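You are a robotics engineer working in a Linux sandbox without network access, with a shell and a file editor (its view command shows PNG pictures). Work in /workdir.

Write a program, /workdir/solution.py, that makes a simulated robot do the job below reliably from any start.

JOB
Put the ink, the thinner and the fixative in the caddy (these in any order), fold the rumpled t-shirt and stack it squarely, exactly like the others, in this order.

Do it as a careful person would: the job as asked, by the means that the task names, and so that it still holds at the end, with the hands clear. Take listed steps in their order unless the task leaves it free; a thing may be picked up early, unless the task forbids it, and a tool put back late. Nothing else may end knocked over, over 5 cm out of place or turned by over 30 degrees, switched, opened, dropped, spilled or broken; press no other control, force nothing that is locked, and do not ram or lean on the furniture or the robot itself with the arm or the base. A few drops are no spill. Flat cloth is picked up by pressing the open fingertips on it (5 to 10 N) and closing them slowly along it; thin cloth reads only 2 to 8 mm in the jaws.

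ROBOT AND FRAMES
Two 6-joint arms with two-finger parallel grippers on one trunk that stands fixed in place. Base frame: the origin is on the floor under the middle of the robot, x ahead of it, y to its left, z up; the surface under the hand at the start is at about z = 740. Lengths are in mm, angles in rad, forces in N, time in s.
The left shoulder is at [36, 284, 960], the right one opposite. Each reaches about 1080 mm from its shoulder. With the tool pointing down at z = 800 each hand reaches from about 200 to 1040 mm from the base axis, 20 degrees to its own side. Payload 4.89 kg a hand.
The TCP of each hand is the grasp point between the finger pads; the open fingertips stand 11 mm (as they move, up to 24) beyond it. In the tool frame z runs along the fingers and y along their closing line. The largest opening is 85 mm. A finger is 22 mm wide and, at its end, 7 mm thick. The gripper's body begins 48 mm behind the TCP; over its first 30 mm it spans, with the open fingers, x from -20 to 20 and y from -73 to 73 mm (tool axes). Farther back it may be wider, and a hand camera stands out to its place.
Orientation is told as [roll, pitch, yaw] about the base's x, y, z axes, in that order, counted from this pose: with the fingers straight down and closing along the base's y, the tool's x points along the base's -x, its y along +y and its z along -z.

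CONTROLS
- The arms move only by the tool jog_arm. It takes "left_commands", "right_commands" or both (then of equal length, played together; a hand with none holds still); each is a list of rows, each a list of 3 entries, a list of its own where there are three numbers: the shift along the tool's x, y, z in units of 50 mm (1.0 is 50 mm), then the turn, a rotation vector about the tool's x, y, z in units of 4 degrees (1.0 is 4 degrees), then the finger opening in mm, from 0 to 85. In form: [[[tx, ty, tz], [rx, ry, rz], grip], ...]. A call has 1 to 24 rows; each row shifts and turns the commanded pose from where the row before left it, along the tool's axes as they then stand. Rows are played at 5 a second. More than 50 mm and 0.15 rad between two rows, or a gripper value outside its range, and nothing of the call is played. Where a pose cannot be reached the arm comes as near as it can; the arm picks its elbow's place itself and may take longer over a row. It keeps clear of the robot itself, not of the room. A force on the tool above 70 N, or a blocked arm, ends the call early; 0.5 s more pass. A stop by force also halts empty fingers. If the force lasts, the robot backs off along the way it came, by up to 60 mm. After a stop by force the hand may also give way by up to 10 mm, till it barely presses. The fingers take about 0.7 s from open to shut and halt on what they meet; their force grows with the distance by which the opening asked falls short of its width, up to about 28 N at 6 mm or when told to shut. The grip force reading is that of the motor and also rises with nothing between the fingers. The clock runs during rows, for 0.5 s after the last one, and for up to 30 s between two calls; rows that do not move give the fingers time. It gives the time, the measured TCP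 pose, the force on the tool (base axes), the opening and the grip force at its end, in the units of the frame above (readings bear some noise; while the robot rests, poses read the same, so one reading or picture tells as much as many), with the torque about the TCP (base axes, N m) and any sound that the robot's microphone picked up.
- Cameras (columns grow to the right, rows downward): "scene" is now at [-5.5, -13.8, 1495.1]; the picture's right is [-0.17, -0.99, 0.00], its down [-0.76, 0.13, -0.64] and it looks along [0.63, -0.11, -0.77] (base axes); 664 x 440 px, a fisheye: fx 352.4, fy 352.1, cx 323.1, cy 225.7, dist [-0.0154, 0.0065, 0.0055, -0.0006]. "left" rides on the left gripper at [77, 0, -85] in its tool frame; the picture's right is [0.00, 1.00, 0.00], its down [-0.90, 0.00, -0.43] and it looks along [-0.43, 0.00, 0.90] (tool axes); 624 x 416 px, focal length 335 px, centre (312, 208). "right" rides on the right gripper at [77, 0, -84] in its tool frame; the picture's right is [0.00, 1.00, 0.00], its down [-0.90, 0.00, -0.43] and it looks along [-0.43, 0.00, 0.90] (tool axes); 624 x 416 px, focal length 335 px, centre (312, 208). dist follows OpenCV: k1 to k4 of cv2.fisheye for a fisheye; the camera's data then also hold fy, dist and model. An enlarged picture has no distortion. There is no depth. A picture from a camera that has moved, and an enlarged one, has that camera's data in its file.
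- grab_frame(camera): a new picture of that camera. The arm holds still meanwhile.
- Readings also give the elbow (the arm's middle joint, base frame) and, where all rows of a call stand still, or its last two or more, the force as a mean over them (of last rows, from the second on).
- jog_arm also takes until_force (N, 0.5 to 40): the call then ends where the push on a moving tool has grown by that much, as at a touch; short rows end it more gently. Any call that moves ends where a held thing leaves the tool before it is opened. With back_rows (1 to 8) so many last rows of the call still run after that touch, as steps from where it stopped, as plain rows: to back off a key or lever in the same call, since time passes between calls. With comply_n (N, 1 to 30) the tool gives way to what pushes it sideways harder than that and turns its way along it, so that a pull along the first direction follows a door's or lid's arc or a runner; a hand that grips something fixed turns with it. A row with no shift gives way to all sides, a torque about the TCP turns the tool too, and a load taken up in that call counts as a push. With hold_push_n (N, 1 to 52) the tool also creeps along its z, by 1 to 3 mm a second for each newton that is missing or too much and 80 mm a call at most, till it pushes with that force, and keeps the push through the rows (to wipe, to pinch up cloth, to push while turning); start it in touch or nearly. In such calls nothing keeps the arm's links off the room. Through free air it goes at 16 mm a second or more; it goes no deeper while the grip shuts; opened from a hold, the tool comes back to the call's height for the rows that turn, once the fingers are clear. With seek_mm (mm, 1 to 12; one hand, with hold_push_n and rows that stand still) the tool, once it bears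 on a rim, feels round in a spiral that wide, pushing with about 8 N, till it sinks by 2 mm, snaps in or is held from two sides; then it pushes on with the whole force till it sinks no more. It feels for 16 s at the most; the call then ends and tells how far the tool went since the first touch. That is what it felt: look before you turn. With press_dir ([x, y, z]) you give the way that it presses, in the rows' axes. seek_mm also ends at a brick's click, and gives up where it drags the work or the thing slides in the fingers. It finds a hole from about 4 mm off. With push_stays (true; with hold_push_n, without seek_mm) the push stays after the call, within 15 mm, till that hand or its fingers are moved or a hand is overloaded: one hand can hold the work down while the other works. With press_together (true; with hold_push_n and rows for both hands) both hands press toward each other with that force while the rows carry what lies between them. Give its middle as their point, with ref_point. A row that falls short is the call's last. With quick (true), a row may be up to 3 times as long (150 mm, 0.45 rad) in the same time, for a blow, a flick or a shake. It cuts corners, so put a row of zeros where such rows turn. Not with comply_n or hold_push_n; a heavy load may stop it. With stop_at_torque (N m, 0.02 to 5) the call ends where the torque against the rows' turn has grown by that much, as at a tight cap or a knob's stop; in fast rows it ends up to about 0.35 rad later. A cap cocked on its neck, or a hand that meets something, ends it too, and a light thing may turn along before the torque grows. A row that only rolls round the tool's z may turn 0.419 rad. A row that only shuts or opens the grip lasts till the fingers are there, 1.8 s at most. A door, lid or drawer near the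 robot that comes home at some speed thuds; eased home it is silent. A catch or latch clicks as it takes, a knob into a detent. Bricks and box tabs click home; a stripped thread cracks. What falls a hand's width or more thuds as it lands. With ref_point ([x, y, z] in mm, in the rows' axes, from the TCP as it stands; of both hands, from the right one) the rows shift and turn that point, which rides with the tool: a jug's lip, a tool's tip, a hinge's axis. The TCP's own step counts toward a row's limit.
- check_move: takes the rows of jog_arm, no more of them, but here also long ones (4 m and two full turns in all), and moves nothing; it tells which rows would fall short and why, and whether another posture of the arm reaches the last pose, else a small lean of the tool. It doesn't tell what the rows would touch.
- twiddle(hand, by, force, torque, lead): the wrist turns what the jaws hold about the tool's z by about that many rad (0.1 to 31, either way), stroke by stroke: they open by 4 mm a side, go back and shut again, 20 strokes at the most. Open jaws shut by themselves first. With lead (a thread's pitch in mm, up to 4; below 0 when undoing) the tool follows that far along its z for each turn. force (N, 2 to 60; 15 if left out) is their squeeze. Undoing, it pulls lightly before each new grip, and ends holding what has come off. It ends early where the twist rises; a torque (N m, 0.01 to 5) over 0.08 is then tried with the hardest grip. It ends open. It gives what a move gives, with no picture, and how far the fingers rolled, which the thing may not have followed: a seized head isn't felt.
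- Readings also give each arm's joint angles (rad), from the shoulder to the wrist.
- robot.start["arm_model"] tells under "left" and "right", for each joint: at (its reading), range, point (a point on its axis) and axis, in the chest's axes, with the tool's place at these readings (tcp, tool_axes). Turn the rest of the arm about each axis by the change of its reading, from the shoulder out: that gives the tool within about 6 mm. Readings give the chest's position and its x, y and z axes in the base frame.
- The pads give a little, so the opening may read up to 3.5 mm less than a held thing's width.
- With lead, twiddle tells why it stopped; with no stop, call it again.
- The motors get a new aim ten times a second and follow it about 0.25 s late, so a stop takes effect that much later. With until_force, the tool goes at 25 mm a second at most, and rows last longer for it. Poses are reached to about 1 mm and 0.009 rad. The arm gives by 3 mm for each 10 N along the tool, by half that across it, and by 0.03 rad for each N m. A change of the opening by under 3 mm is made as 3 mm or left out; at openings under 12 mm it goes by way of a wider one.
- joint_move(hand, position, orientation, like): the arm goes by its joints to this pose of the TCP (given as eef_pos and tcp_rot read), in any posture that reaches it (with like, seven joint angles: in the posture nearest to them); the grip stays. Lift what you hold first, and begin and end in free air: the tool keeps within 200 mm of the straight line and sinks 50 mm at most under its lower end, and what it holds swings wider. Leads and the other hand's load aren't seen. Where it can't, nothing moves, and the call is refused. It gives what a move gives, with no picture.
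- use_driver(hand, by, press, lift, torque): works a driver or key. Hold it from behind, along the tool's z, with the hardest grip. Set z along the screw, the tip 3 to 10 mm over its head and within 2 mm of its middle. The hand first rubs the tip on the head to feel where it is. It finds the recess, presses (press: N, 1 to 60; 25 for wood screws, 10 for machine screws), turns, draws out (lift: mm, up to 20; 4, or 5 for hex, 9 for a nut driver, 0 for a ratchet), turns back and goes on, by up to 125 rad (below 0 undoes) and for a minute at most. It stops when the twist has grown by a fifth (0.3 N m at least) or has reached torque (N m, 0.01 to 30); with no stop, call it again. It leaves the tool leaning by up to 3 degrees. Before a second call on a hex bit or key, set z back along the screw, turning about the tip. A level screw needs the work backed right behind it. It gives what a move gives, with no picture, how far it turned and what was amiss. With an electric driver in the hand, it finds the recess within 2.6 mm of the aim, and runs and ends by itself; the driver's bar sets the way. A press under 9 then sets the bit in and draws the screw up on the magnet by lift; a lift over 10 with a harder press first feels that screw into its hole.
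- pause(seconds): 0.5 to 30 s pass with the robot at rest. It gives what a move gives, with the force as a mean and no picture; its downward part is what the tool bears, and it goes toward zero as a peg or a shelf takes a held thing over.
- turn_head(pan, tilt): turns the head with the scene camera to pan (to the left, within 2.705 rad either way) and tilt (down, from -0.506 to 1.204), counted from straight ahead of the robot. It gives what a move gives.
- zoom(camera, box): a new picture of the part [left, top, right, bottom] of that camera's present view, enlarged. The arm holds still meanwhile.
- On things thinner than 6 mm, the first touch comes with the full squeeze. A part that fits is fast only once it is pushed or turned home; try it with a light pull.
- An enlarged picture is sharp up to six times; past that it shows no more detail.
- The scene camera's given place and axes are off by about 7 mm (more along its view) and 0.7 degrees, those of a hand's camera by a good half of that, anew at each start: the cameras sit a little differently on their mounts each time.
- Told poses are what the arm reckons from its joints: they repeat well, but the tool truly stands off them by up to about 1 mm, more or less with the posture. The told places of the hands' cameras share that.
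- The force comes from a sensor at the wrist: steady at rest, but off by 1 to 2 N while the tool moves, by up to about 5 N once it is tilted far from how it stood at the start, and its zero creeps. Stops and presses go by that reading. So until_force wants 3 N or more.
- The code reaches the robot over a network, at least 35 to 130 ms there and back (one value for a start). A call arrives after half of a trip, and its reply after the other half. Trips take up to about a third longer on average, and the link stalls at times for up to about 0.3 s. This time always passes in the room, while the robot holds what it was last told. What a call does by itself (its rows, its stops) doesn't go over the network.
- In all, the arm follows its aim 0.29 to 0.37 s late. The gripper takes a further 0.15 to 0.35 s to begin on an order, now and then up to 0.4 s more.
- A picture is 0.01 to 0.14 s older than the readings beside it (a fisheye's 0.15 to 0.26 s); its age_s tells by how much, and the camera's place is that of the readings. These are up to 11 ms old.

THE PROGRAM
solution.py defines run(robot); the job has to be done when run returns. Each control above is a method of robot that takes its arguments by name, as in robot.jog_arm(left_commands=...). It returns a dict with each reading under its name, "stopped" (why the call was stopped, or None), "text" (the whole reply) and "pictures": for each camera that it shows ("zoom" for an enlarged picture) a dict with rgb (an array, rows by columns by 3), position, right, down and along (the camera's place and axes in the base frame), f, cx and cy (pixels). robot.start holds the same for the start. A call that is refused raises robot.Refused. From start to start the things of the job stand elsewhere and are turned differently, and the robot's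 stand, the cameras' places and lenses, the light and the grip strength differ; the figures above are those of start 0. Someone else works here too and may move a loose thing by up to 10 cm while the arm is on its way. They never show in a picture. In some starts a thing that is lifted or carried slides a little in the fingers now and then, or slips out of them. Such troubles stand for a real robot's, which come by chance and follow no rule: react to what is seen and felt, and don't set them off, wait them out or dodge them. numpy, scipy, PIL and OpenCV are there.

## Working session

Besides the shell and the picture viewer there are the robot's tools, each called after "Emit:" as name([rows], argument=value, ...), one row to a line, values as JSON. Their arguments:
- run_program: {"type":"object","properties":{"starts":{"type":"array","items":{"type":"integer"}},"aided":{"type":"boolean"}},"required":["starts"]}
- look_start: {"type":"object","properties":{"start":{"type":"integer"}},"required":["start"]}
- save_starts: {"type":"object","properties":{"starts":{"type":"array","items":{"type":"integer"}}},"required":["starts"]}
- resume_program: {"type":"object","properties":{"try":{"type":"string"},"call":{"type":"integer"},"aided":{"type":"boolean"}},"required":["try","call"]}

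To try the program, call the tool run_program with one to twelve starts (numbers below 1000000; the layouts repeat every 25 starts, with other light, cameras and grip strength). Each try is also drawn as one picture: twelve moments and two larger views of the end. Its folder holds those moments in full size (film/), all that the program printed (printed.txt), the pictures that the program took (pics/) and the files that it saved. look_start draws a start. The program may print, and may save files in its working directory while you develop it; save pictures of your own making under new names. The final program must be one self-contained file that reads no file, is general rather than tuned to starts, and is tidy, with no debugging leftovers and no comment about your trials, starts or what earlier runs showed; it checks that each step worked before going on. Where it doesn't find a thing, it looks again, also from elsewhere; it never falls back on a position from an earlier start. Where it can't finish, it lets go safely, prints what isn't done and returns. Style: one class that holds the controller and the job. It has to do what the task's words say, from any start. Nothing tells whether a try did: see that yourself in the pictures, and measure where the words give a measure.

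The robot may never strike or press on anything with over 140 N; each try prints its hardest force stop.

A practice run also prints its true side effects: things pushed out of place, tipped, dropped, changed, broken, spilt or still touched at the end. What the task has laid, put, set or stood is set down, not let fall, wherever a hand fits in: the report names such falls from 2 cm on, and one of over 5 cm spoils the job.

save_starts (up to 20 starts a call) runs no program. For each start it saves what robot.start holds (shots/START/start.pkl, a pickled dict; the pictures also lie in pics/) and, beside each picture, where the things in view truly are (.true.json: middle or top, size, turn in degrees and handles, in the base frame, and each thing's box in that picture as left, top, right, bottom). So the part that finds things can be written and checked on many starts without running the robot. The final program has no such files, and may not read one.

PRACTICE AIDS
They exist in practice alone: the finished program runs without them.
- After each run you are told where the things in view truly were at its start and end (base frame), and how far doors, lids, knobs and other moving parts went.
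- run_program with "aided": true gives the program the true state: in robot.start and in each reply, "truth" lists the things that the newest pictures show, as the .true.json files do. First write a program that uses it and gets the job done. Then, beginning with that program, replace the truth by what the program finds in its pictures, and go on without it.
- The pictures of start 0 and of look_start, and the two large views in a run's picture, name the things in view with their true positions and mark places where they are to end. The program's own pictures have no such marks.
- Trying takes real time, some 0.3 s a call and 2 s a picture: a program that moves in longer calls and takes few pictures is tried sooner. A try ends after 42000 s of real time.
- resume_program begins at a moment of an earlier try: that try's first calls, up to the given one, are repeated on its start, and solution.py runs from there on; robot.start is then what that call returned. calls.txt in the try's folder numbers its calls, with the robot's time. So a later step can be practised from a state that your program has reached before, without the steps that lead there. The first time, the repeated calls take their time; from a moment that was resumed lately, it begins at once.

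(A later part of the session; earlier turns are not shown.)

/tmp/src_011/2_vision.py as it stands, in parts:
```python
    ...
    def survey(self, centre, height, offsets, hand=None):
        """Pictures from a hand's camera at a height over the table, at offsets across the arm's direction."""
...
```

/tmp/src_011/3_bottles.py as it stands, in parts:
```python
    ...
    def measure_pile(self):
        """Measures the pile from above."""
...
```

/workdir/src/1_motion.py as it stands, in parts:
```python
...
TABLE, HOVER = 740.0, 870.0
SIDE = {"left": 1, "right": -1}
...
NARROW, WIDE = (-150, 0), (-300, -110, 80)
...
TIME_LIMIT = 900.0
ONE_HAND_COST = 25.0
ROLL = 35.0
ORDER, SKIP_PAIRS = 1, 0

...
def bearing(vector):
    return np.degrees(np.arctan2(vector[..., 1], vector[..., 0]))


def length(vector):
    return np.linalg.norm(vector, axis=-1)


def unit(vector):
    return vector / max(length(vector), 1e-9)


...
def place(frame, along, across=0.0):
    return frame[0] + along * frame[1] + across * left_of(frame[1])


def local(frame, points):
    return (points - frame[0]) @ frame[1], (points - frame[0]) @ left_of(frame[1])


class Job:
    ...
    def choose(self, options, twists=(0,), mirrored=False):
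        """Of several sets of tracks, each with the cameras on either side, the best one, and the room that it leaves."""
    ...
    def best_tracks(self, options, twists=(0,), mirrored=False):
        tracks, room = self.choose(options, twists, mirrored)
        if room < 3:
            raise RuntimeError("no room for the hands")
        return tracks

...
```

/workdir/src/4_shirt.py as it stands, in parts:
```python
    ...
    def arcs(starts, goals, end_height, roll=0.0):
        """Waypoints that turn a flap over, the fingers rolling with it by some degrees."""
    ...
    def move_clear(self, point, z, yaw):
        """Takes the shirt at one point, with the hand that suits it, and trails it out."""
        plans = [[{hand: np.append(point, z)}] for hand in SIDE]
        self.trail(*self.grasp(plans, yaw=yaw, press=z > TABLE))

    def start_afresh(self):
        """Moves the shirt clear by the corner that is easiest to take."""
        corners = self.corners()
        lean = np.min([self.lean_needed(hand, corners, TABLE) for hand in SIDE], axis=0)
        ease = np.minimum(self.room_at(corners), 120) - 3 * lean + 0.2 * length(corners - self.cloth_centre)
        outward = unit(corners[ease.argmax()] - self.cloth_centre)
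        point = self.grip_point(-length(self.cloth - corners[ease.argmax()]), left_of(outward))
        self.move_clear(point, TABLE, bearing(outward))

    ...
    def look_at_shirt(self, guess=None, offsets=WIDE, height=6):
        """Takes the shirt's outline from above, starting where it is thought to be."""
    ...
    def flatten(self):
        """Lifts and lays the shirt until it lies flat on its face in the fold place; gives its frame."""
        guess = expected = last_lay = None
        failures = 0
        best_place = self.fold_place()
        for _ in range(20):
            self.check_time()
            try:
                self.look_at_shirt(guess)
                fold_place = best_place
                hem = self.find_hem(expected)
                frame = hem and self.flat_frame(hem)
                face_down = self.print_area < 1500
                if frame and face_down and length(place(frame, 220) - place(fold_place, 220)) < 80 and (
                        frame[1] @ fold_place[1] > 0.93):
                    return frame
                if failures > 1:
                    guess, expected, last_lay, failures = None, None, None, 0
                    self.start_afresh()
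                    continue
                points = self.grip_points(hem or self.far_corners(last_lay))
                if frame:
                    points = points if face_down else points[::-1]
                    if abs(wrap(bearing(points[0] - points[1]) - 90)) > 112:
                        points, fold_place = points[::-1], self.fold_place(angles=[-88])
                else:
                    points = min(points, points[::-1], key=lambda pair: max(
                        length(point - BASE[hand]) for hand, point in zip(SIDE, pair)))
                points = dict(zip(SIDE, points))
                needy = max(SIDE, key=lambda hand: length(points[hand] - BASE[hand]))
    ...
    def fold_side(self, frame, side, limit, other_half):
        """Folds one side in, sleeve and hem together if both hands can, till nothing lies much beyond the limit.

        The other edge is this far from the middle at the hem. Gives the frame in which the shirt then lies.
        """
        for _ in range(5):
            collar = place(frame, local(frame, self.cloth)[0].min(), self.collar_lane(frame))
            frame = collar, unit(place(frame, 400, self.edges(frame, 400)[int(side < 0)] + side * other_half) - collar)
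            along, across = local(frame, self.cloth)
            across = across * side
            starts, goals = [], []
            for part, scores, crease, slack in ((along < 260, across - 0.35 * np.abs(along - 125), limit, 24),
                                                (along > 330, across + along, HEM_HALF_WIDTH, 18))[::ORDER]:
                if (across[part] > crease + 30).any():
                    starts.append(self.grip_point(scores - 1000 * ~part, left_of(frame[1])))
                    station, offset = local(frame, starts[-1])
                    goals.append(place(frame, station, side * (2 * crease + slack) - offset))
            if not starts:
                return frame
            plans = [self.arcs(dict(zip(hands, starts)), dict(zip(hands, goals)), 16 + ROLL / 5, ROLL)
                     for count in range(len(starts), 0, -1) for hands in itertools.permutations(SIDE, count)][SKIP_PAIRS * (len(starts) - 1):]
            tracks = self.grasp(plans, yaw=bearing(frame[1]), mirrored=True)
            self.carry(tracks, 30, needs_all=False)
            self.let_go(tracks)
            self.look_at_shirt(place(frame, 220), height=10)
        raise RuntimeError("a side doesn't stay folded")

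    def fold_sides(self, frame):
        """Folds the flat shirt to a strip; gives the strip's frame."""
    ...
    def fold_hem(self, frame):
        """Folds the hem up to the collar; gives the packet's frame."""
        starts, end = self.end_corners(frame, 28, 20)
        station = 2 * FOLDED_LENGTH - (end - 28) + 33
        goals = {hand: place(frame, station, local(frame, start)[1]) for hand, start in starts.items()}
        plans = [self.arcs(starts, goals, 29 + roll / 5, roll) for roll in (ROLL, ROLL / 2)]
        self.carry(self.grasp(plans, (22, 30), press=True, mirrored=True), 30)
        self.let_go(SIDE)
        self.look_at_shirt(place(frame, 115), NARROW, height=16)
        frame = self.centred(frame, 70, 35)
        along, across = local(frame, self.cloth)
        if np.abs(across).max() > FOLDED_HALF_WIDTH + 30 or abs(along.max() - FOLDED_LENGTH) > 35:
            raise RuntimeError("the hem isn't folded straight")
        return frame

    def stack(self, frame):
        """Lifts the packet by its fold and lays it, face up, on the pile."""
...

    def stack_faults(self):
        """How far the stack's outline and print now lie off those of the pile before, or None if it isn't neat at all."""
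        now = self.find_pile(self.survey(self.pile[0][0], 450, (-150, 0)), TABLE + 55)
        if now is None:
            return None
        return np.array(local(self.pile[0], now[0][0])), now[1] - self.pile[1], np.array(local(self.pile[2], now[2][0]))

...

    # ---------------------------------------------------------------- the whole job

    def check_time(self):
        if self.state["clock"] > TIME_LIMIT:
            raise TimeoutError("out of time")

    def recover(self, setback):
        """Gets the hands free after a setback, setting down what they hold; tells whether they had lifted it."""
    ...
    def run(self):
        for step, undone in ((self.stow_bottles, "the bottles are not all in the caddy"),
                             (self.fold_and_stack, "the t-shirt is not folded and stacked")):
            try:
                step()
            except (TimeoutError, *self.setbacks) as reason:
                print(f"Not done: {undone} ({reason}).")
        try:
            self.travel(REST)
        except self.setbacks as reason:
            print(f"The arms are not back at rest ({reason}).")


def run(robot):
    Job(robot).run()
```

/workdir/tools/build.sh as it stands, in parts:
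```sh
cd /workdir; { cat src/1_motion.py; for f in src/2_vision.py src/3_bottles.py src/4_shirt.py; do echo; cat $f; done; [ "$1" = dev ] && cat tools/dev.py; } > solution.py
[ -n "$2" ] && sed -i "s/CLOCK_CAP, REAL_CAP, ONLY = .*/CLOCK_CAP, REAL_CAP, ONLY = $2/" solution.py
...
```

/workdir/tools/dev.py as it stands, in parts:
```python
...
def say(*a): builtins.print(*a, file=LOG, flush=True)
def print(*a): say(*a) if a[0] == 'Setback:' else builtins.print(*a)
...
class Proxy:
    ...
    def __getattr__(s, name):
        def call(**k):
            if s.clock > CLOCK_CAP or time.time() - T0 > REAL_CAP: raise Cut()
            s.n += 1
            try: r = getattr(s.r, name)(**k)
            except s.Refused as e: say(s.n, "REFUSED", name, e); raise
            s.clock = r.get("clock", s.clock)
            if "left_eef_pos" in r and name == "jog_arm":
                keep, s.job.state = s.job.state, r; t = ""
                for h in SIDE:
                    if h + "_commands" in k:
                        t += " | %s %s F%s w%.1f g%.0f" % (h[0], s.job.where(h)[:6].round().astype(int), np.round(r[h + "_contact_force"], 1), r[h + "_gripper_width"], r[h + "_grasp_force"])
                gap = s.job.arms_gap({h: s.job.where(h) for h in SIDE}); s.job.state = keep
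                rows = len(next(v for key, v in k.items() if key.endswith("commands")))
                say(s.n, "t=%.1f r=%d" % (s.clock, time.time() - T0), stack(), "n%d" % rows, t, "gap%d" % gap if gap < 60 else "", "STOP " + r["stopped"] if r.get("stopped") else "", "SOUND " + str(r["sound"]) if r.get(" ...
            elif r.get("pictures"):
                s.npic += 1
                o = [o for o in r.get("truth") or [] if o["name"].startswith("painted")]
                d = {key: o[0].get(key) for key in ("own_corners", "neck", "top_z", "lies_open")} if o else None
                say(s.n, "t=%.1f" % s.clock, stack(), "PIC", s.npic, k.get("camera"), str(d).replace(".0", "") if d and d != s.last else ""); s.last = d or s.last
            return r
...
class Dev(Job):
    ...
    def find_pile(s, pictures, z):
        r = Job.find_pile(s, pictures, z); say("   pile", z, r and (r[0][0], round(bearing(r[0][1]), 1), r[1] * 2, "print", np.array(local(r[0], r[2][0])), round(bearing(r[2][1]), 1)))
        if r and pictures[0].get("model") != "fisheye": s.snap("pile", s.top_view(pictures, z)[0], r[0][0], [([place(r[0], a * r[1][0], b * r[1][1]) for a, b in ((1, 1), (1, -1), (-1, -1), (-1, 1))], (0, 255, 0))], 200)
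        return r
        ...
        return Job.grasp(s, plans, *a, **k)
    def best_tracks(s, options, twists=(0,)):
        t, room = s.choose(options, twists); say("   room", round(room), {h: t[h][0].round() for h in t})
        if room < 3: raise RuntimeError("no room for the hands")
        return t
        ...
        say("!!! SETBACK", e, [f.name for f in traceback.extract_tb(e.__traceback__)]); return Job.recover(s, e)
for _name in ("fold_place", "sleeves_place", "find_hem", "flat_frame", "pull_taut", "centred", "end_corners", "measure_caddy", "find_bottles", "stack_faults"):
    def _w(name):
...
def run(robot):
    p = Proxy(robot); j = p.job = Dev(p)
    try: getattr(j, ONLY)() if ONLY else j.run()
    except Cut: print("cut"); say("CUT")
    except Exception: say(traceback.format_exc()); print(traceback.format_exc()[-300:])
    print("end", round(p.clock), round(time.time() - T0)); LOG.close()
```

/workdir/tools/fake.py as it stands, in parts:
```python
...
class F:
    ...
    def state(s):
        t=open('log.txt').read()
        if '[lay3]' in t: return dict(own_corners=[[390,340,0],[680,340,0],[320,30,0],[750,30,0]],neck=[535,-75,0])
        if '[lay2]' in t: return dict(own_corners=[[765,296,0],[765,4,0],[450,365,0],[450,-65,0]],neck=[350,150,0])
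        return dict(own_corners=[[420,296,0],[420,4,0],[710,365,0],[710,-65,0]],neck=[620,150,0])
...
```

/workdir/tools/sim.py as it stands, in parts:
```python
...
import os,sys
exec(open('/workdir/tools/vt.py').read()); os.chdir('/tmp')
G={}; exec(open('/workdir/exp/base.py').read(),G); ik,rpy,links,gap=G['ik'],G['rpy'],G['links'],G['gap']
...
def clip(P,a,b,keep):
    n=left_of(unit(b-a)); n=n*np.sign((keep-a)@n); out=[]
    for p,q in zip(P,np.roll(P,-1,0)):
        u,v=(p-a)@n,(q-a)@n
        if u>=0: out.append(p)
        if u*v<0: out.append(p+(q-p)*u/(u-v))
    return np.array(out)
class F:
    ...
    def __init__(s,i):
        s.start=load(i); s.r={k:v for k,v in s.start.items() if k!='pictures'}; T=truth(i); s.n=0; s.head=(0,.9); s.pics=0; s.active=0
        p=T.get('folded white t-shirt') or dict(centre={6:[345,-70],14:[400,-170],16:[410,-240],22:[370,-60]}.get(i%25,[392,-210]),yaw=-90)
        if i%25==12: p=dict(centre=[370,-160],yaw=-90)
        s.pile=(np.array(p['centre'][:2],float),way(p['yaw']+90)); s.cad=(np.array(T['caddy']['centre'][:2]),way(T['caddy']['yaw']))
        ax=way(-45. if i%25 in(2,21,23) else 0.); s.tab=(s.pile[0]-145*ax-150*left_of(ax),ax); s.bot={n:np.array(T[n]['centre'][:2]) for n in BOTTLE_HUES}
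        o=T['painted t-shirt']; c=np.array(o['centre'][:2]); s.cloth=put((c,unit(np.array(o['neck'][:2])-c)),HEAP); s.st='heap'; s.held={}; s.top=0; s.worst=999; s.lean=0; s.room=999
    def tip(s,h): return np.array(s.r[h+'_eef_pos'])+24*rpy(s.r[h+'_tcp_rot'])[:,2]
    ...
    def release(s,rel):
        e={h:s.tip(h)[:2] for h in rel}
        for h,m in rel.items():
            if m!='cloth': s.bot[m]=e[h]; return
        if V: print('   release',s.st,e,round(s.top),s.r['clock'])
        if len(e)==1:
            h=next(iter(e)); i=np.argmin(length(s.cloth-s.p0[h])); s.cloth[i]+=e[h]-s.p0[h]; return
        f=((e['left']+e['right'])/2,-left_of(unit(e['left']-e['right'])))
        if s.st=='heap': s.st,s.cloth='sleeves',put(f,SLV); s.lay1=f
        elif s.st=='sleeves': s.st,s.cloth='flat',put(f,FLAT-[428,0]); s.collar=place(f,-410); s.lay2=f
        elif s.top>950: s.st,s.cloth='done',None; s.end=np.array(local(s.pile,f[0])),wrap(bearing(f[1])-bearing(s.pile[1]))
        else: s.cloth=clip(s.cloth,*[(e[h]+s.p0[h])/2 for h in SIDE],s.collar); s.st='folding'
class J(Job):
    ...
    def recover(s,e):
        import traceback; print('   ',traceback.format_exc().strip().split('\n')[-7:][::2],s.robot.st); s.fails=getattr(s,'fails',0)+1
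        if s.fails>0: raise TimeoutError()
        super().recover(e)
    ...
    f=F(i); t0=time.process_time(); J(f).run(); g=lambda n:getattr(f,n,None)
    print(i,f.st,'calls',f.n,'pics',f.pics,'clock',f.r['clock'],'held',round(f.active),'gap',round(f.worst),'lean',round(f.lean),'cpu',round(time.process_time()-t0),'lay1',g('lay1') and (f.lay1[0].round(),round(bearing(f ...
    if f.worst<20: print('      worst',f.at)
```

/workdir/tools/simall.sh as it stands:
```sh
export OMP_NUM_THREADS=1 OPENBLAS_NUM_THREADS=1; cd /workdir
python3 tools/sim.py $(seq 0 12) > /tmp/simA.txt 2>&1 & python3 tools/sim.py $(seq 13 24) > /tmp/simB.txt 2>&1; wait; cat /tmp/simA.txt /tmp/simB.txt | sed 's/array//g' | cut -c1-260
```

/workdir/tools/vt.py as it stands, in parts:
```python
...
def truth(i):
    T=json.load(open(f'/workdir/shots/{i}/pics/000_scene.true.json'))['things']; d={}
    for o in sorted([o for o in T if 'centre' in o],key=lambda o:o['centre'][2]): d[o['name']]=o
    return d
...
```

```bash
cd /workdir && python3 - <<'E'
def sub(f,old,new):
    s=open(f).read(); assert s.count(old)==1,(f,old,s.count(old)); open(f,'w').write(s.replace(old,new))
def cut(f,a,b,new):
    s=open(f).read(); i=s.index(a); k=s.index(b,i); open(f,'w').write(s[:i]+new+s[k:])
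M,S='src/1_motion.py','src/4_shirt.py'
cut(S,"    def stack_faults(","    # ---------------------------------------------------------------- the whole job",'''    def stack_fault(self):
        """How far the stack's outline stands out from that of the pile before, or its print lies off the pile's."""
        frame, half, motif = self.pile
        now = self.find_pile(self.survey(frame[0], 450, NARROW), TABLE + 55)
        if now is None:
            return np.inf
        overhang = np.abs(local(frame, now[0][0])) + now[1] - half
        return max(*overhang, *np.abs(local(motif, now[2][0])), 100 * length(now[2][1] - motif[1]))

    def take_off_pile(self):
        frame = self.pile[0]
        self.cloth_centre = frame[0]
        self.move_clear(place(frame, 50), TABLE + 52, bearing(frame[1]))

    def fold_and_stack(self):
        self.measure_pile()
        on_pile = False
        for _ in range(4):
            try:
                if on_pile:
                    self.check_time(needed=350)
                    on_pile = False
                    self.take_off_pile()
                self.stack(self.fold_hem(self.fold_sides(self.flatten())))
                on_pile = True
                if self.stack_fault() < STACK_TOLERANCE:
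                    return
            except self.setbacks as setback:
                self.recover(setback)
        raise RuntimeError("it doesn't come out square")

''')
sub(S,'''    def check_time(self):
        if self.state["clock"] > TIME_LIMIT:''','''    def check_time(self, needed=0):
        if self.state["clock"] + needed > TIME_LIMIT:''')
sub(S,'''                if failures > 1:
                    guess, expected, last_lay, failures = None, None, None, 0
                    self.start_afresh()
                    continue
''','')
sub(S,'''            try:
                self.look_at_shirt(guess)
''','''            try:
                if failures > 1:
                    guess, expected, last_lay, failures = None, None, None, 0
                    self.start_afresh()
                self.look_at_shirt(guess)
''')
sub(S,'''        """Moves the shirt clear by the corner that is easiest to take."""
''','''        """Moves the shirt clear by the corner that is easiest to take; if it isn't on the table, it is on the pile."""
        if self.cloth_centre is None:
            return self.take_off_pile()
''')
sub(S,'''        for step, undone in ((self.stow_bottles, "the bottles are not all in the caddy"),
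                             (self.fold_and_stack, "the t-shirt is not folded and stacked")):
''','''        bottles = self.stow_bottles, "the bottles are not all in the caddy"
        for step, undone in (bottles, (self.fold_and_stack, "the t-shirt is not neatly folded and stacked"), bottles):
''')
sub(M,"ONE_HAND_COST = 25.0\n","STACK_TOLERANCE = 25.0\nONE_HAND_COST = 25.0\n")
D='tools/dev.py'
sub(D,'''    def best_tracks(s, options, twists=(0,)):
        t, room = s.choose(options, twists); say("   room", round(room), {h: t[h][0].round() for h in t})''','''    def best_tracks(s, options, *a):
        t, room = s.choose(options, *a); say("   room", round(room), {h: t[h][0].round() for h in t})''')
sub(D,'"stack_faults"):','"stack_fault", "collar_lane", "work_place"):')
sub(D,'''"SOUND " + str(r["sound"]) if r.get("sound") else "")''','''"SOUND " + str(r["sound"]) if r.get("sound") else "", *[l for l in r["text"].split("\\n") if "out of reach" in l])''')
sub(D,'''("own_corners", "neck", "top_z", "lies_open")} if o else None''','''("own_corners", "neck", "top_z", "lies_open", "centre", "size", "yaw")} if o else None''')
sub(D,'''    p = Proxy(robot); j = p.job = Dev(p)
''','''    c = [o["centre"][:2] for o in robot.start.get("truth") or [] if o["name"] == "caddy"]
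    if c:
        layout = int(np.argmin(length(np.array(CADDIES) - c[0]))); globals().update(VARIANTS.get(layout, {})); say("layout", layout, VARIANTS.get(layout))
    p = Proxy(robot); j = p.job = Dev(p)
''')
exec(open('/workdir/tools/vt.py').read())
C=[[round(x) for x in truth(i)['caddy']['centre'][:2]] for i in range(25)]; print(C); print(truth(0)['painted t-shirt'])
sub(D,"def run(robot):\n","CADDIES = %s\nVARIANTS = {}\ndef run(robot):\n"%C)
E
bash tools/simall.sh
```

```text
[[640, -65], [572, -72], [726, -193], [619, -222], [572, -100], [518, 150], [610, -57], [802, -431], [659, -94], [611, -167], [700, -126], [590, 128], [664, -178], [639, -10], [680, -58], [708, -143], [711, -240], [652, -103], [584, -51], [695, -239], [670, -234], [666, -289], [568, -85], [615, -313], [589, -155]]
{'name': 'painted t-shirt', 'centre': [839.0, -41.0, 772.0], 'corners': [[768.0, 46.0, 743.0], [836.0, -168.0, 748.0], [913.0, -120.0, 742.0], [814.0, 79.0, 744.0]], 'top_z': 851.0, 'own_corners': [[765.0, -13.0, 741.0], [835.0, -34.0, 741.0], [845.0, -151.0, 741.0], [820.0, 52.0, 741.0]], 'lies_open': 0.21, 'neck': [907.0, -95.0, 745.0], 'box': [252, 137, 329, 190]}
    ['  File "<string>", line 1219, in fold_and_stack', '  File "<string>", line 1134, in fold_side', '  File "<string>", line 261, in travel', 'RuntimeError: the arms would meet'] flat
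Not done: the t-shirt is not neatly folded and stacked ().
0 flat calls 73 pics 24 clock 161.0 held 32 gap 44 lean 0 cpu 10 lay1 (([788., 307.]), -20) lay2 (([684., 297.]), 30) bot [-1.0, 48.0, -51.0] None
1 done calls 125 pics 39 clock 272.2 held 68 gap 78 lean 37 cpu 16 lay1 (([816., 265.]), -20) lay2 (([753., 184.]), -15) bot [-51.0, -1.0, 49.0] [-73.6  -0.4]
    gaps [107, 107, 159, 167, 156, 101, 17, -6, -7, 67, 66] [[65, 134, 134, 134, 134, 134, 134, 134, 134, 74, 50], [17, 116, 134, 134, 134, 134, 134, 134, 134, 27, -8]]
    ['  File "<string>", line 912, in spread', '  File "/workdir/tools/sim.py", line 93, in best_tracks', '           ~~~~~~~~~~~~~~~~~~~^^^^^^^^^^^^', 'RuntimeError: no room for the hands'] sleeves
Not done: the t-shirt is not neatly folded and stacked ().
2 sleeves calls 69 pics 24 clock 144.2 held 20 gap 272 lean 19 cpu 14 lay1 (([998., 112.]), 0) lay2 None bot [51.0, -49.0, 1.0] None
3 done calls 114 pics 36 clock 242.0 held 60 gap 50 lean 22 cpu 12 lay1 (([732., 154.]), -30) lay2 (([767., 100.]), -15) bot [-1.0, -51.0, 49.0] [-74.2  -0.7]
4 done calls 114 pics 36 clock 246.6 held 59 gap 71 lean 29 cpu 15 lay1 (([803., 239.]), -20) lay2 (([753., 155.]), -15) bot [49.0, -1.0, -51.0] [-74.7   0.1]
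    ['Traceback (most recent call last):', '  File "<string>", line 1145, in fold_sides', '  File "<string>", line 761, in grasp'] folding
Not done: the t-shirt is not neatly folded and stacked ().
5 folding calls 147 pics 42 clock 309.6 held 63 gap 28 lean 24 cpu 20 lay1 (([719., 433.]), 0) lay2 (([990., -10.]), -5) bot [1.0, 51.0, -49.0] None
   plan heap room 12 unwound [0, 0] 
    ['Traceback (most recent call last):', '  File "<string>", line 1145, in fold_sides', "RuntimeError: a side doesn't stay folded"] folding
Not done: the t-shirt is not neatly folded and stacked ().
6 folding calls 131 pics 42 clock 272.0 held 62 gap 89 lean 2 cpu 26 lay1 (([788., 308.]), -10) lay2 (([734., 263.]), -10) bot [-51.0, -1.0, 49.0] None
7 done calls 136 pics 42 clock 281.6 held 70 gap 51 lean 27 cpu 14 lay1 (([787., -42.]), -30) lay2 (([865.,   1.]), -15) bot [-1.0, 49.0, -51.0] [-73.6  -0.6]
8 done calls 114 pics 36 clock 248.2 held 59 gap 72 lean 37 cpu 16 lay1 (([774., 279.]), -20) lay2 (([767., 169.]), -15) bot [-51.0, -1.0, 49.0] [-73.4  -0.2]
    ['Traceback (most recent call last):', '  File "<string>", line 1145, in fold_sides', '  File "<string>", line 761, in grasp'] folding
Not done: the t-shirt is not neatly folded and stacked ().
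9 folding calls 117 pics 33 clock 248.4 held 48 gap 37 lean 36 cpu 13 lay1 (([789., 196.]), -30) lay2 (([811., 154.]), 0) bot [-1.0, 49.0, -51.0] None
   plan sleeves room 8 unwound [0, 24] 
    gaps [69, 69, 68, 67, 41, -67, -99] [[59, 118, 134, 134, 134, 109, 56], [29, 72, 115, 134, 134, 109, 56]]
    ['  File "<string>", line 1166, in fold_hem', '  File "/workdir/tools/sim.py", line 93, in best_tracks', '           ~~~~~~~~~~~~~~~~~~~^^^^^^^^^^^^', 'RuntimeError: no room for the hands'] folding
Not done: the t-shirt is not neatly folded and stacked ().
10 folding calls 102 pics 33 clock 218.8 held 48 gap 12 lean 14 cpu 16 lay1 (([745., 266.]), -20) lay2 (([691., 118.]), -35) bot [48.0, -51.0, -2.0] None
      worst ('fold_and_stack/flatten/spread/let_go/move', 2, 3, [([759., 216., 870.]), ([622.,  20., 870.])])
    ['Traceback (most recent call last):', '  File "<string>", line 1145, in fold_sides', "RuntimeError: a side doesn't stay folded"] folding
Not done: the t-shirt is not neatly folded and stacked ().
11 folding calls 132 pics 42 clock 277.0 held 63 gap 64 lean 6 cpu 18 lay1 (([802., 406.]), -10) lay2 (([726., 364.]), 0) bot [-50.0, 50.0, 0.0] None
12 done calls 126 pics 39 clock 268.8 held 64 gap 32 lean 36 cpu 13 lay1 (([775., 210.]), -30) lay2 (([825., 140.]), 0) bot [49.0, -51.0, -1.0] [-74.8  -0. ]
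    ['Traceback (most recent call last):', '  File "<string>", line 643, in stow'] heap
Not done: the bottles are not all in the caddy ().
    ['Traceback (most recent call last):', '  File "<string>", line 1145, in fold_sides', "RuntimeError: a side doesn't stay folded"] folding
Not done: the t-shirt is not neatly folded and stacked ().
    ['Traceback (most recent call last):', '  File "<string>", line 643, in stow'] folding
Not done: the bottles are not all in the caddy ().
13 folding calls 122 pics 41 clock 260.6 held 63 gap 74 lean 14 cpu 22 lay1 (([788., 364.]), -10) lay2 (([733., 291.]), -10) bot [1.0, -49.0, 306.0] None
14 done calls 136 pics 42 clock 299.8 held 72 gap 15 lean 22 cpu 16 lay1 (([759., 336.]), -10) lay2 (([696., 286.]), 30) bot [1.0, 51.0, -48.0] [-76.6  -0.1]
      worst ('fold_and_stack/fold_sides/fold_side/let_go/move', 2, 3, [([ 429.,  560., 1080.]), ([368., 226., 870.])])
15 done calls 137 pics 42 clock 292.4 held 69 gap 39 lean 22 cpu 17 lay1 (([746., 251.]), -20) lay2 (([697.,  94.]), -30) bot [-51.0, 49.0, -1.0] [-74.5   0.6]
   plan heap room 13 unwound [0, 0] 
16 done calls 115 pics 36 clock 247.2 held 62 gap 64 lean 23 cpu 12 lay1 (([718., 113.]), -30) lay2 (([790.,  95.]), -10) bot [49.0, -51.0, -1.0] [-74.1   0. ]
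17 done calls 125 pics 39 clock 277.4 held 66 gap 22 lean 22 cpu 14 lay1 (([774., 279.]), -20) lay2 (([714., 264.]), 25) bot [-51.0, -1.0, 49.0] [-75.2   0.3]
   plan sleeves room 14 unwound [0, 20] 
    gaps [70, 70, 70, 69, 54, -33, -72] [[59, 118, 134, 134, 134, 109, 56], [-14, 34, 85, 132, 134, 109, 56]]
    ['  File "<string>", line 1166, in fold_hem', '  File "/workdir/tools/sim.py", line 93, in best_tracks', '           ~~~~~~~~~~~~~~~~~~~^^^^^^^^^^^^', 'RuntimeError: no room for the hands'] folding
Not done: the t-shirt is not neatly folded and stacked ().
18 folding calls 93 pics 30 clock 209.6 held 46 gap 11 lean 38 cpu 20 lay1 (([788., 321.]), -10) lay2 (([761., 161.]), -35) bot [-5.0, -55.0, 45.0] None
      worst ('fold_and_stack/flatten/spread/let_go/move', 2, 3, [([829., 259., 870.]), ([692.,  64., 870.])])
19 done calls 115 pics 36 clock 249.8 held 61 gap 65 lean 22 cpu 12 lay1 (([690., 140.]), -30) lay2 (([767.,  85.]), -15) bot [49.0, -1.0, -51.0] [-74.2   0.1]
20 done calls 115 pics 36 clock 242.4 held 62 gap 70 lean 33 cpu 15 lay1 (([760., 140.]), -30) lay2 (([818., 107.]), -10) bot [49.0, -1.0, -51.0] [-73.8  -0. ]
    ['Traceback (most recent call last):', '  File "<string>", line 643, in stow'] heap
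Not done: the bottles are not all in the caddy ().
   plan flat room 11 unwound [0, 0] 
    ['Traceback (most recent call last):', '  File "<string>", line 1143, in fold_sides', '  File "<string>", line 789, in carry', 'RuntimeError: no smooth way for the arm'] flat
Not done: the t-shirt is not neatly folded and stacked ().
    ['Traceback (most recent call last):', '  File "<string>", line 643, in stow'] flat
Not done: the bottles are not all in the caddy ().
21 done calls 66 pics 23 clock 141.0 held 45 gap 38 lean 23 cpu 16 lay1 (([970.,   0.]), 0) lay2 (([1005.,   74.]), -5) bot [49.0, -259.0, -353.0] [-113.7  171. ]
    gaps [41, 45, 62, 68, 66, 64, 64] [[52, 114, 134, 134, 134, 110, 56], [-4, 37, 81, 114, 134, 110, 56]]
    ['  File "<string>", line 1166, in fold_hem', '  File "/workdir/tools/sim.py", line 93, in best_tracks', '           ~~~~~~~~~~~~~~~~~~~^^^^^^^^^^^^', 'RuntimeError: no room for the hands'] folding
Not done: the t-shirt is not neatly folded and stacked ().
22 folding calls 92 pics 30 clock 195.2 held 45 gap 36 lean 20 cpu 23 lay1 (([788., 266.]), -20) lay2 (([829., -66.]), -65) bot [49.0, -51.0, -1.0] None
    ['Traceback (most recent call last):', '  File "<string>", line 1145, in fold_sides', "RuntimeError: a side doesn't stay folded"] folding
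Not done: the t-shirt is not neatly folded and stacked ().
23 folding calls 142 pics 45 clock 283.6 held 66 gap 23 lean 17 cpu 21 lay1 (([942.,   0.]), 0) lay2 (([937., -41.]), -15) bot [-1.0, -52.0, 49.0] None
24 done calls 136 pics 42 clock 287.6 held 68 gap 58 lean 36 cpu 13 lay1 (([774., 211.]), -20) lay2 (([808., 146.]), -5) bot [49.0, -51.0, -1.0] [-75.   -0.2]
```

```bash
cd /workdir && python3 - <<'E'
def sub(f,old,new):
    s=open(f).read(); assert s.count(old)==1,(f,old,s.count(old)); open(f,'w').write(s.replace(old,new))
S='src/4_shirt.py'
sub(S,"for roll in (ROLL, ROLL / 2)]","for roll in (ROLL, ROLL / 2, 0)]")
sub(S,'''            plans = [self.arcs(dict(zip(hands, starts)), dict(zip(hands, goals)), 16 + ROLL / 5, ROLL)
                     for count in range(len(starts), 0, -1) for hands in itertools.permutations(SIDE, count)][SKIP_PAIRS * (len(starts) - 1):]
''','''            plans = [self.arcs(dict(zip(hands, starts)), dict(zip(hands, goals)), 16 + roll / 5, roll)
                     for count in range(min(len(starts), MOST_HANDS), 0, -1) for roll in (ROLL, ROLL / 2)
                     for hands in itertools.permutations(SIDE, count)]
''')
sub('src/1_motion.py',"ORDER, SKIP_PAIRS = 1, 0","ORDER, MOST_HANDS = 1, 2")
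T='tools/sim.py'
sub(T,'''        if len(e)==1:
''','''        if len(e)==1 and s.st in('flat','folding'):
            h=next(iter(e)); m=(e[h]+s.p0[h])/2; ax=s.lay2[1]; s.ones=getattr(s,'ones',0)+1; a,b=local(s.lay2,m); sg=np.sign(b)
            P=np.vstack([np.linspace(p,q,12)[:-1] for p,q in zip(s.cloth,np.roll(s.cloth,-1,0))]) if len(s.cloth)<200 else s.cloth
            A,B=local(s.lay2,P); lim=abs(b)-10+0.3*np.maximum(np.abs(A-a)-130,0); s.cloth=place(s.lay2,A[:,None],(sg*np.minimum(sg*B,lim))[:,None]); s.st='folding'; return
        if len(e)==1:
''')
sub(T,"else: s.cloth=clip(s.cloth,*[(e[h]+s.p0[h])/2 for h in SIDE],s.collar)","else: s.cloth=clip(s.cloth,*[(e[h]+s.p0[h])/2+10*unit(e[h]-s.p0[h]) for h in SIDE],s.collar)")
sub(T,"'calls',f.n,","'ones',g('ones'),'calls',f.n,")
sub(T,"import traceback; print('   ',traceback.format_exc().strip().split('\\n')[-7:][::2],s.robot.st)","import traceback; print('   ',e,[f.name for f in traceback.extract_tb(e.__traceback__)],s.robot.st)")
E
python3 tools/sim.py -v 0 2>&1 | sed 's/array//g' | cut -c1-250 | tail -12; python3 tools/sim.py -v 21 2>&1 | sed 's/array//g' | cut -c1-250 | tail -12
```

```text
   release heap {'left': ([860.2, 504.4]), 'right': ([715.5, 110.5])} 1230 112.2
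   plan sleeves room 65 unwound [0, 0] {'left': ([ 577.,  542.,  740.,    0.,    0., -110.,    0.]), 'right': ([476., 268., 740.,   0.,   0.,  70.,   0.])}
   release sleeves {'left': ([611. , 423.2]), 'right': ([756.6, 170.8])} 1280 142.8
   plan flat room 31 unwound [0, 0] {'left': ([308., 329., 740.,   0.,   0.,  29.,   0.]), 'right': ([620., 427., 740.,   0.,   0.,  39.,   0.])}
   release flat {'left': ([410.6, 143.7]), 'right': ([667., 343.])} 813 164.4
   plan folding room 24 unwound [0, 0] {'right': ([521., -42., 740.,   0.,  -0.,  30.,   0.]), 'left': ([763., 180., 740.,   0.,  -0.,  30.,   0.])}
   release folding {'left': ([715.1, 265.3]), 'right': ([407.1, 159.9])} 819 191.6
   plan folding room 36 unwound [0, 0] {'left': ([643., 356., 740.,  11., -19., -60.,   0.]), 'right': ([710., 238., 740., -11.,  19., 120.,   0.])}
   release folding {'left': ([320.5, 173.7]), 'right': ([387.8,  54.8])} 867 216.6
   plan folding room 38 unwound [0, 0] {'left': ([457., 253., 740.,   9., -16., -60.,   0.]), 'right': ([525., 134., 740.,  -9.,  16., -60.,   0.])}
   release folding {'left': ([310.8, -74.7]), 'right': ([ 315.5, -212.3])} 1039 247.0
0 done ones None calls 118 pics 36 clock 265.4 held 59 gap 28 lean 25 cpu 14 lay1 (([788., 307.]), -20) lay2 (([684., 297.]), 30) bot [-1.0, 48.0, -51.0] [-70.9  -0. ]
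   release flat {'left': ([699.1, 112.8]), 'right': ([1013.8,   21.9])} 819 133.8
   plan folding room 49 unwound [0] {'left': ([717., 312., 740.,   0.,   0.,  -6.,   0.])}
   release folding {'left': ([694.4,  97.1])} 816 154.2
   plan folding room 30 unwound [0] {'left': ([1026.,  213.,  740.,    0.,    0.,    9.,    0.])}
   release folding {'left': ([1016.9,  119. ])} 784 174.4
   plan folding room 31 unwound [0, 0] {'left': ([1001.,  142.,  740.,   -2.,  -22.,  -76.,    0.]), 'right': ([988.,   4., 740.,   2.,  22.,  64.,   0.])}
   release folding {'left': ([639.6, 177. ]), 'right': ([626.1,  39.5])} 864 198.8
   plan folding room 61 unwound [0, 0] {'left': ([789., 170., 740.,  -1., -18., -94.,   0.]), 'right': ([780.,  27., 740.,   1.,  18.,  86.,   0.])}
   release folding {'left': ([484.6,  17.4]), 'right': ([387.2, -87.9])} 1036 227.6
    the fixative is not where it was seen ['stow_bottles', 'stow'] done
Not done: the bottles are not all in the caddy ().
21 done ones 2 calls 114 pics 38 clock 242.6 held 67 gap 28 lean 43 cpu 23 lay1 (([970.,   0.]), 0) lay2 (([1005.,   74.]), -5) bot [49.0, -259.0, -353.0] [-68.5   0. ]
```

```bash
cd /workdir && bash tools/simall.sh | sed 's/ bot .*//; s/pics [0-9]* //'
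```

```text
0 done ones None calls 118 clock 265.4 held 59 gap 28 lean 25 cpu 14 lay1 (([788., 307.]), -20) lay2 (([684., 297.]), 30)
1 done ones None calls 114 clock 249.0 held 59 gap 54 lean 37 cpu 14 lay1 (([816., 265.]), -20) lay2 (([753., 184.]), -15)
    gaps [107, 107, 159, 167, 156, 101, 17, -6, -7, 67, 66] [[65, 134, 134, 134, 134, 134, 134, 134, 134, 74, 50], [17, 116, 134, 134, 134, 134, 134, 134, 134, 27, -8]]
    no room for the hands ['flatten', 'spread', 'grasp', 'best_tracks', 'best_tracks'] sleeves
Not done: the t-shirt is not neatly folded and stacked ().
2 sleeves ones None calls 69 clock 144.2 held 20 gap 272 lean 19 cpu 13 lay1 (([998., 112.]), 0) lay2 None
3 done ones None calls 114 clock 241.6 held 60 gap 50 lean 22 cpu 12 lay1 (([732., 154.]), -30) lay2 (([767., 100.]), -15)
4 done ones None calls 114 clock 243.6 held 58 gap 71 lean 29 cpu 14 lay1 (([803., 239.]), -20) lay2 (([753., 155.]), -15)
   plan folding room 3 unwound [0, 0] 
5 done ones 2 calls 127 clock 281.4 held 63 gap 18 lean 35 cpu 17 lay1 (([719., 433.]), 0) lay2 (([990., -10.]), -5)
      worst ('fold_and_stack/fold_sides/fold_side/let_go/move', 1, 3, [([676.,  28., 833.]), ([953., -43., 833.])])
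   plan heap room 12 unwound [0, 0] 
6 done ones 2 calls 124 clock 266.6 held 63 gap 47 lean 22 cpu 23 lay1 (([788., 308.]), -10) lay2 (([734., 263.]), -10)
7 done ones None calls 125 clock 257.8 held 64 gap 51 lean 26 cpu 14 lay1 (([787., -42.]), -30) lay2 (([865.,   1.]), -15)
8 done ones None calls 114 clock 245.6 held 59 gap 60 lean 37 cpu 16 lay1 (([774., 279.]), -20) lay2 (([767., 169.]), -15)
9 done ones None calls 115 clock 254.2 held 59 gap 37 lean 36 cpu 12 lay1 (([789., 196.]), -30) lay2 (([811., 154.]), 0)
   plan sleeves room 8 unwound [0, 24] 
10 done ones 1 calls 125 clock 269.8 held 65 gap 12 lean 22 cpu 18 lay1 (([745., 266.]), -20) lay2 (([691., 118.]), -35)
      worst ('fold_and_stack/flatten/spread/let_go/move', 2, 3, [([759., 216., 870.]), ([622.,  20., 870.])])
11 done ones 2 calls 127 clock 281.2 held 66 gap 21 lean 22 cpu 17 lay1 (([802., 406.]), -10) lay2 (([726., 364.]), 0)
12 done ones None calls 114 clock 241.4 held 58 gap 32 lean 36 cpu 14 lay1 (([775., 210.]), -30) lay2 (([825., 140.]), 0)
    the fixative is not where it was seen ['stow_bottles', 'stow'] heap
Not done: the bottles are not all in the caddy ().
    the fixative is not where it was seen ['stow_bottles', 'stow'] done
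Not done: the bottles are not all in the caddy ().
13 done ones 2 calls 115 clock 257.8 held 64 gap 61 lean 22 cpu 19 lay1 (([788., 364.]), -10) lay2 (([733., 291.]), -10)
14 done ones None calls 117 clock 266.4 held 61 gap 28 lean 25 cpu 13 lay1 (([759., 336.]), -10) lay2 (([696., 286.]), 30)
15 done ones None calls 115 clock 246.8 held 59 gap 38 lean 22 cpu 14 lay1 (([746., 251.]), -20) lay2 (([697.,  94.]), -30)
   plan heap room 13 unwound [0, 0] 
16 done ones None calls 115 clock 243.2 held 61 gap 64 lean 23 cpu 12 lay1 (([718., 113.]), -30) lay2 (([790.,  95.]), -10)
17 done ones None calls 116 clock 262.4 held 60 gap 33 lean 27 cpu 14 lay1 (([774., 279.]), -20) lay2 (([714., 264.]), 25)
   plan sleeves room 14 unwound [0, 20] 
18 done ones None calls 116 clock 264.6 held 63 gap 11 lean 38 cpu 22 lay1 (([788., 321.]), -10) lay2 (([761., 161.]), -35)
      worst ('fold_and_stack/flatten/spread/let_go/move', 2, 3, [([829., 259., 870.]), ([692.,  64., 870.])])
19 done ones None calls 115 clock 246.2 held 60 gap 84 lean 22 cpu 12 lay1 (([690., 140.]), -30) lay2 (([767.,  85.]), -15)
20 done ones None calls 115 clock 241.8 held 61 gap 65 lean 33 cpu 16 lay1 (([760., 140.]), -30) lay2 (([818., 107.]), -10)
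    the fixative is not where it was seen ['stow_bottles', 'stow'] heap
Not done: the bottles are not all in the caddy ().
    the fixative is not where it was seen ['stow_bottles', 'stow'] done
Not done: the bottles are not all in the caddy ().
21 done ones 2 calls 114 clock 242.6 held 67 gap 28 lean 43 cpu 22 lay1 (([970.,   0.]), 0) lay2 (([1005.,   74.]), -5)
   plan folding room 35 unwound [39, 31] 
22 done ones None calls 116 clock 252.8 held 62 gap 35 lean 22 cpu 24 lay1 (([788., 266.]), -20) lay2 (([829., -66.]), -65)
23 done ones 2 calls 135 clock 275.0 held 67 gap 23 lean 24 cpu 20 lay1 (([942.,   0.]), 0) lay2 (([937., -41.]), -15)
24 done ones None calls 116 clock 248.4 held 58 gap 47 lean 36 cpu 14 lay1 (([774., 211.]), -20) lay2 (([808., 146.]), -5)
```

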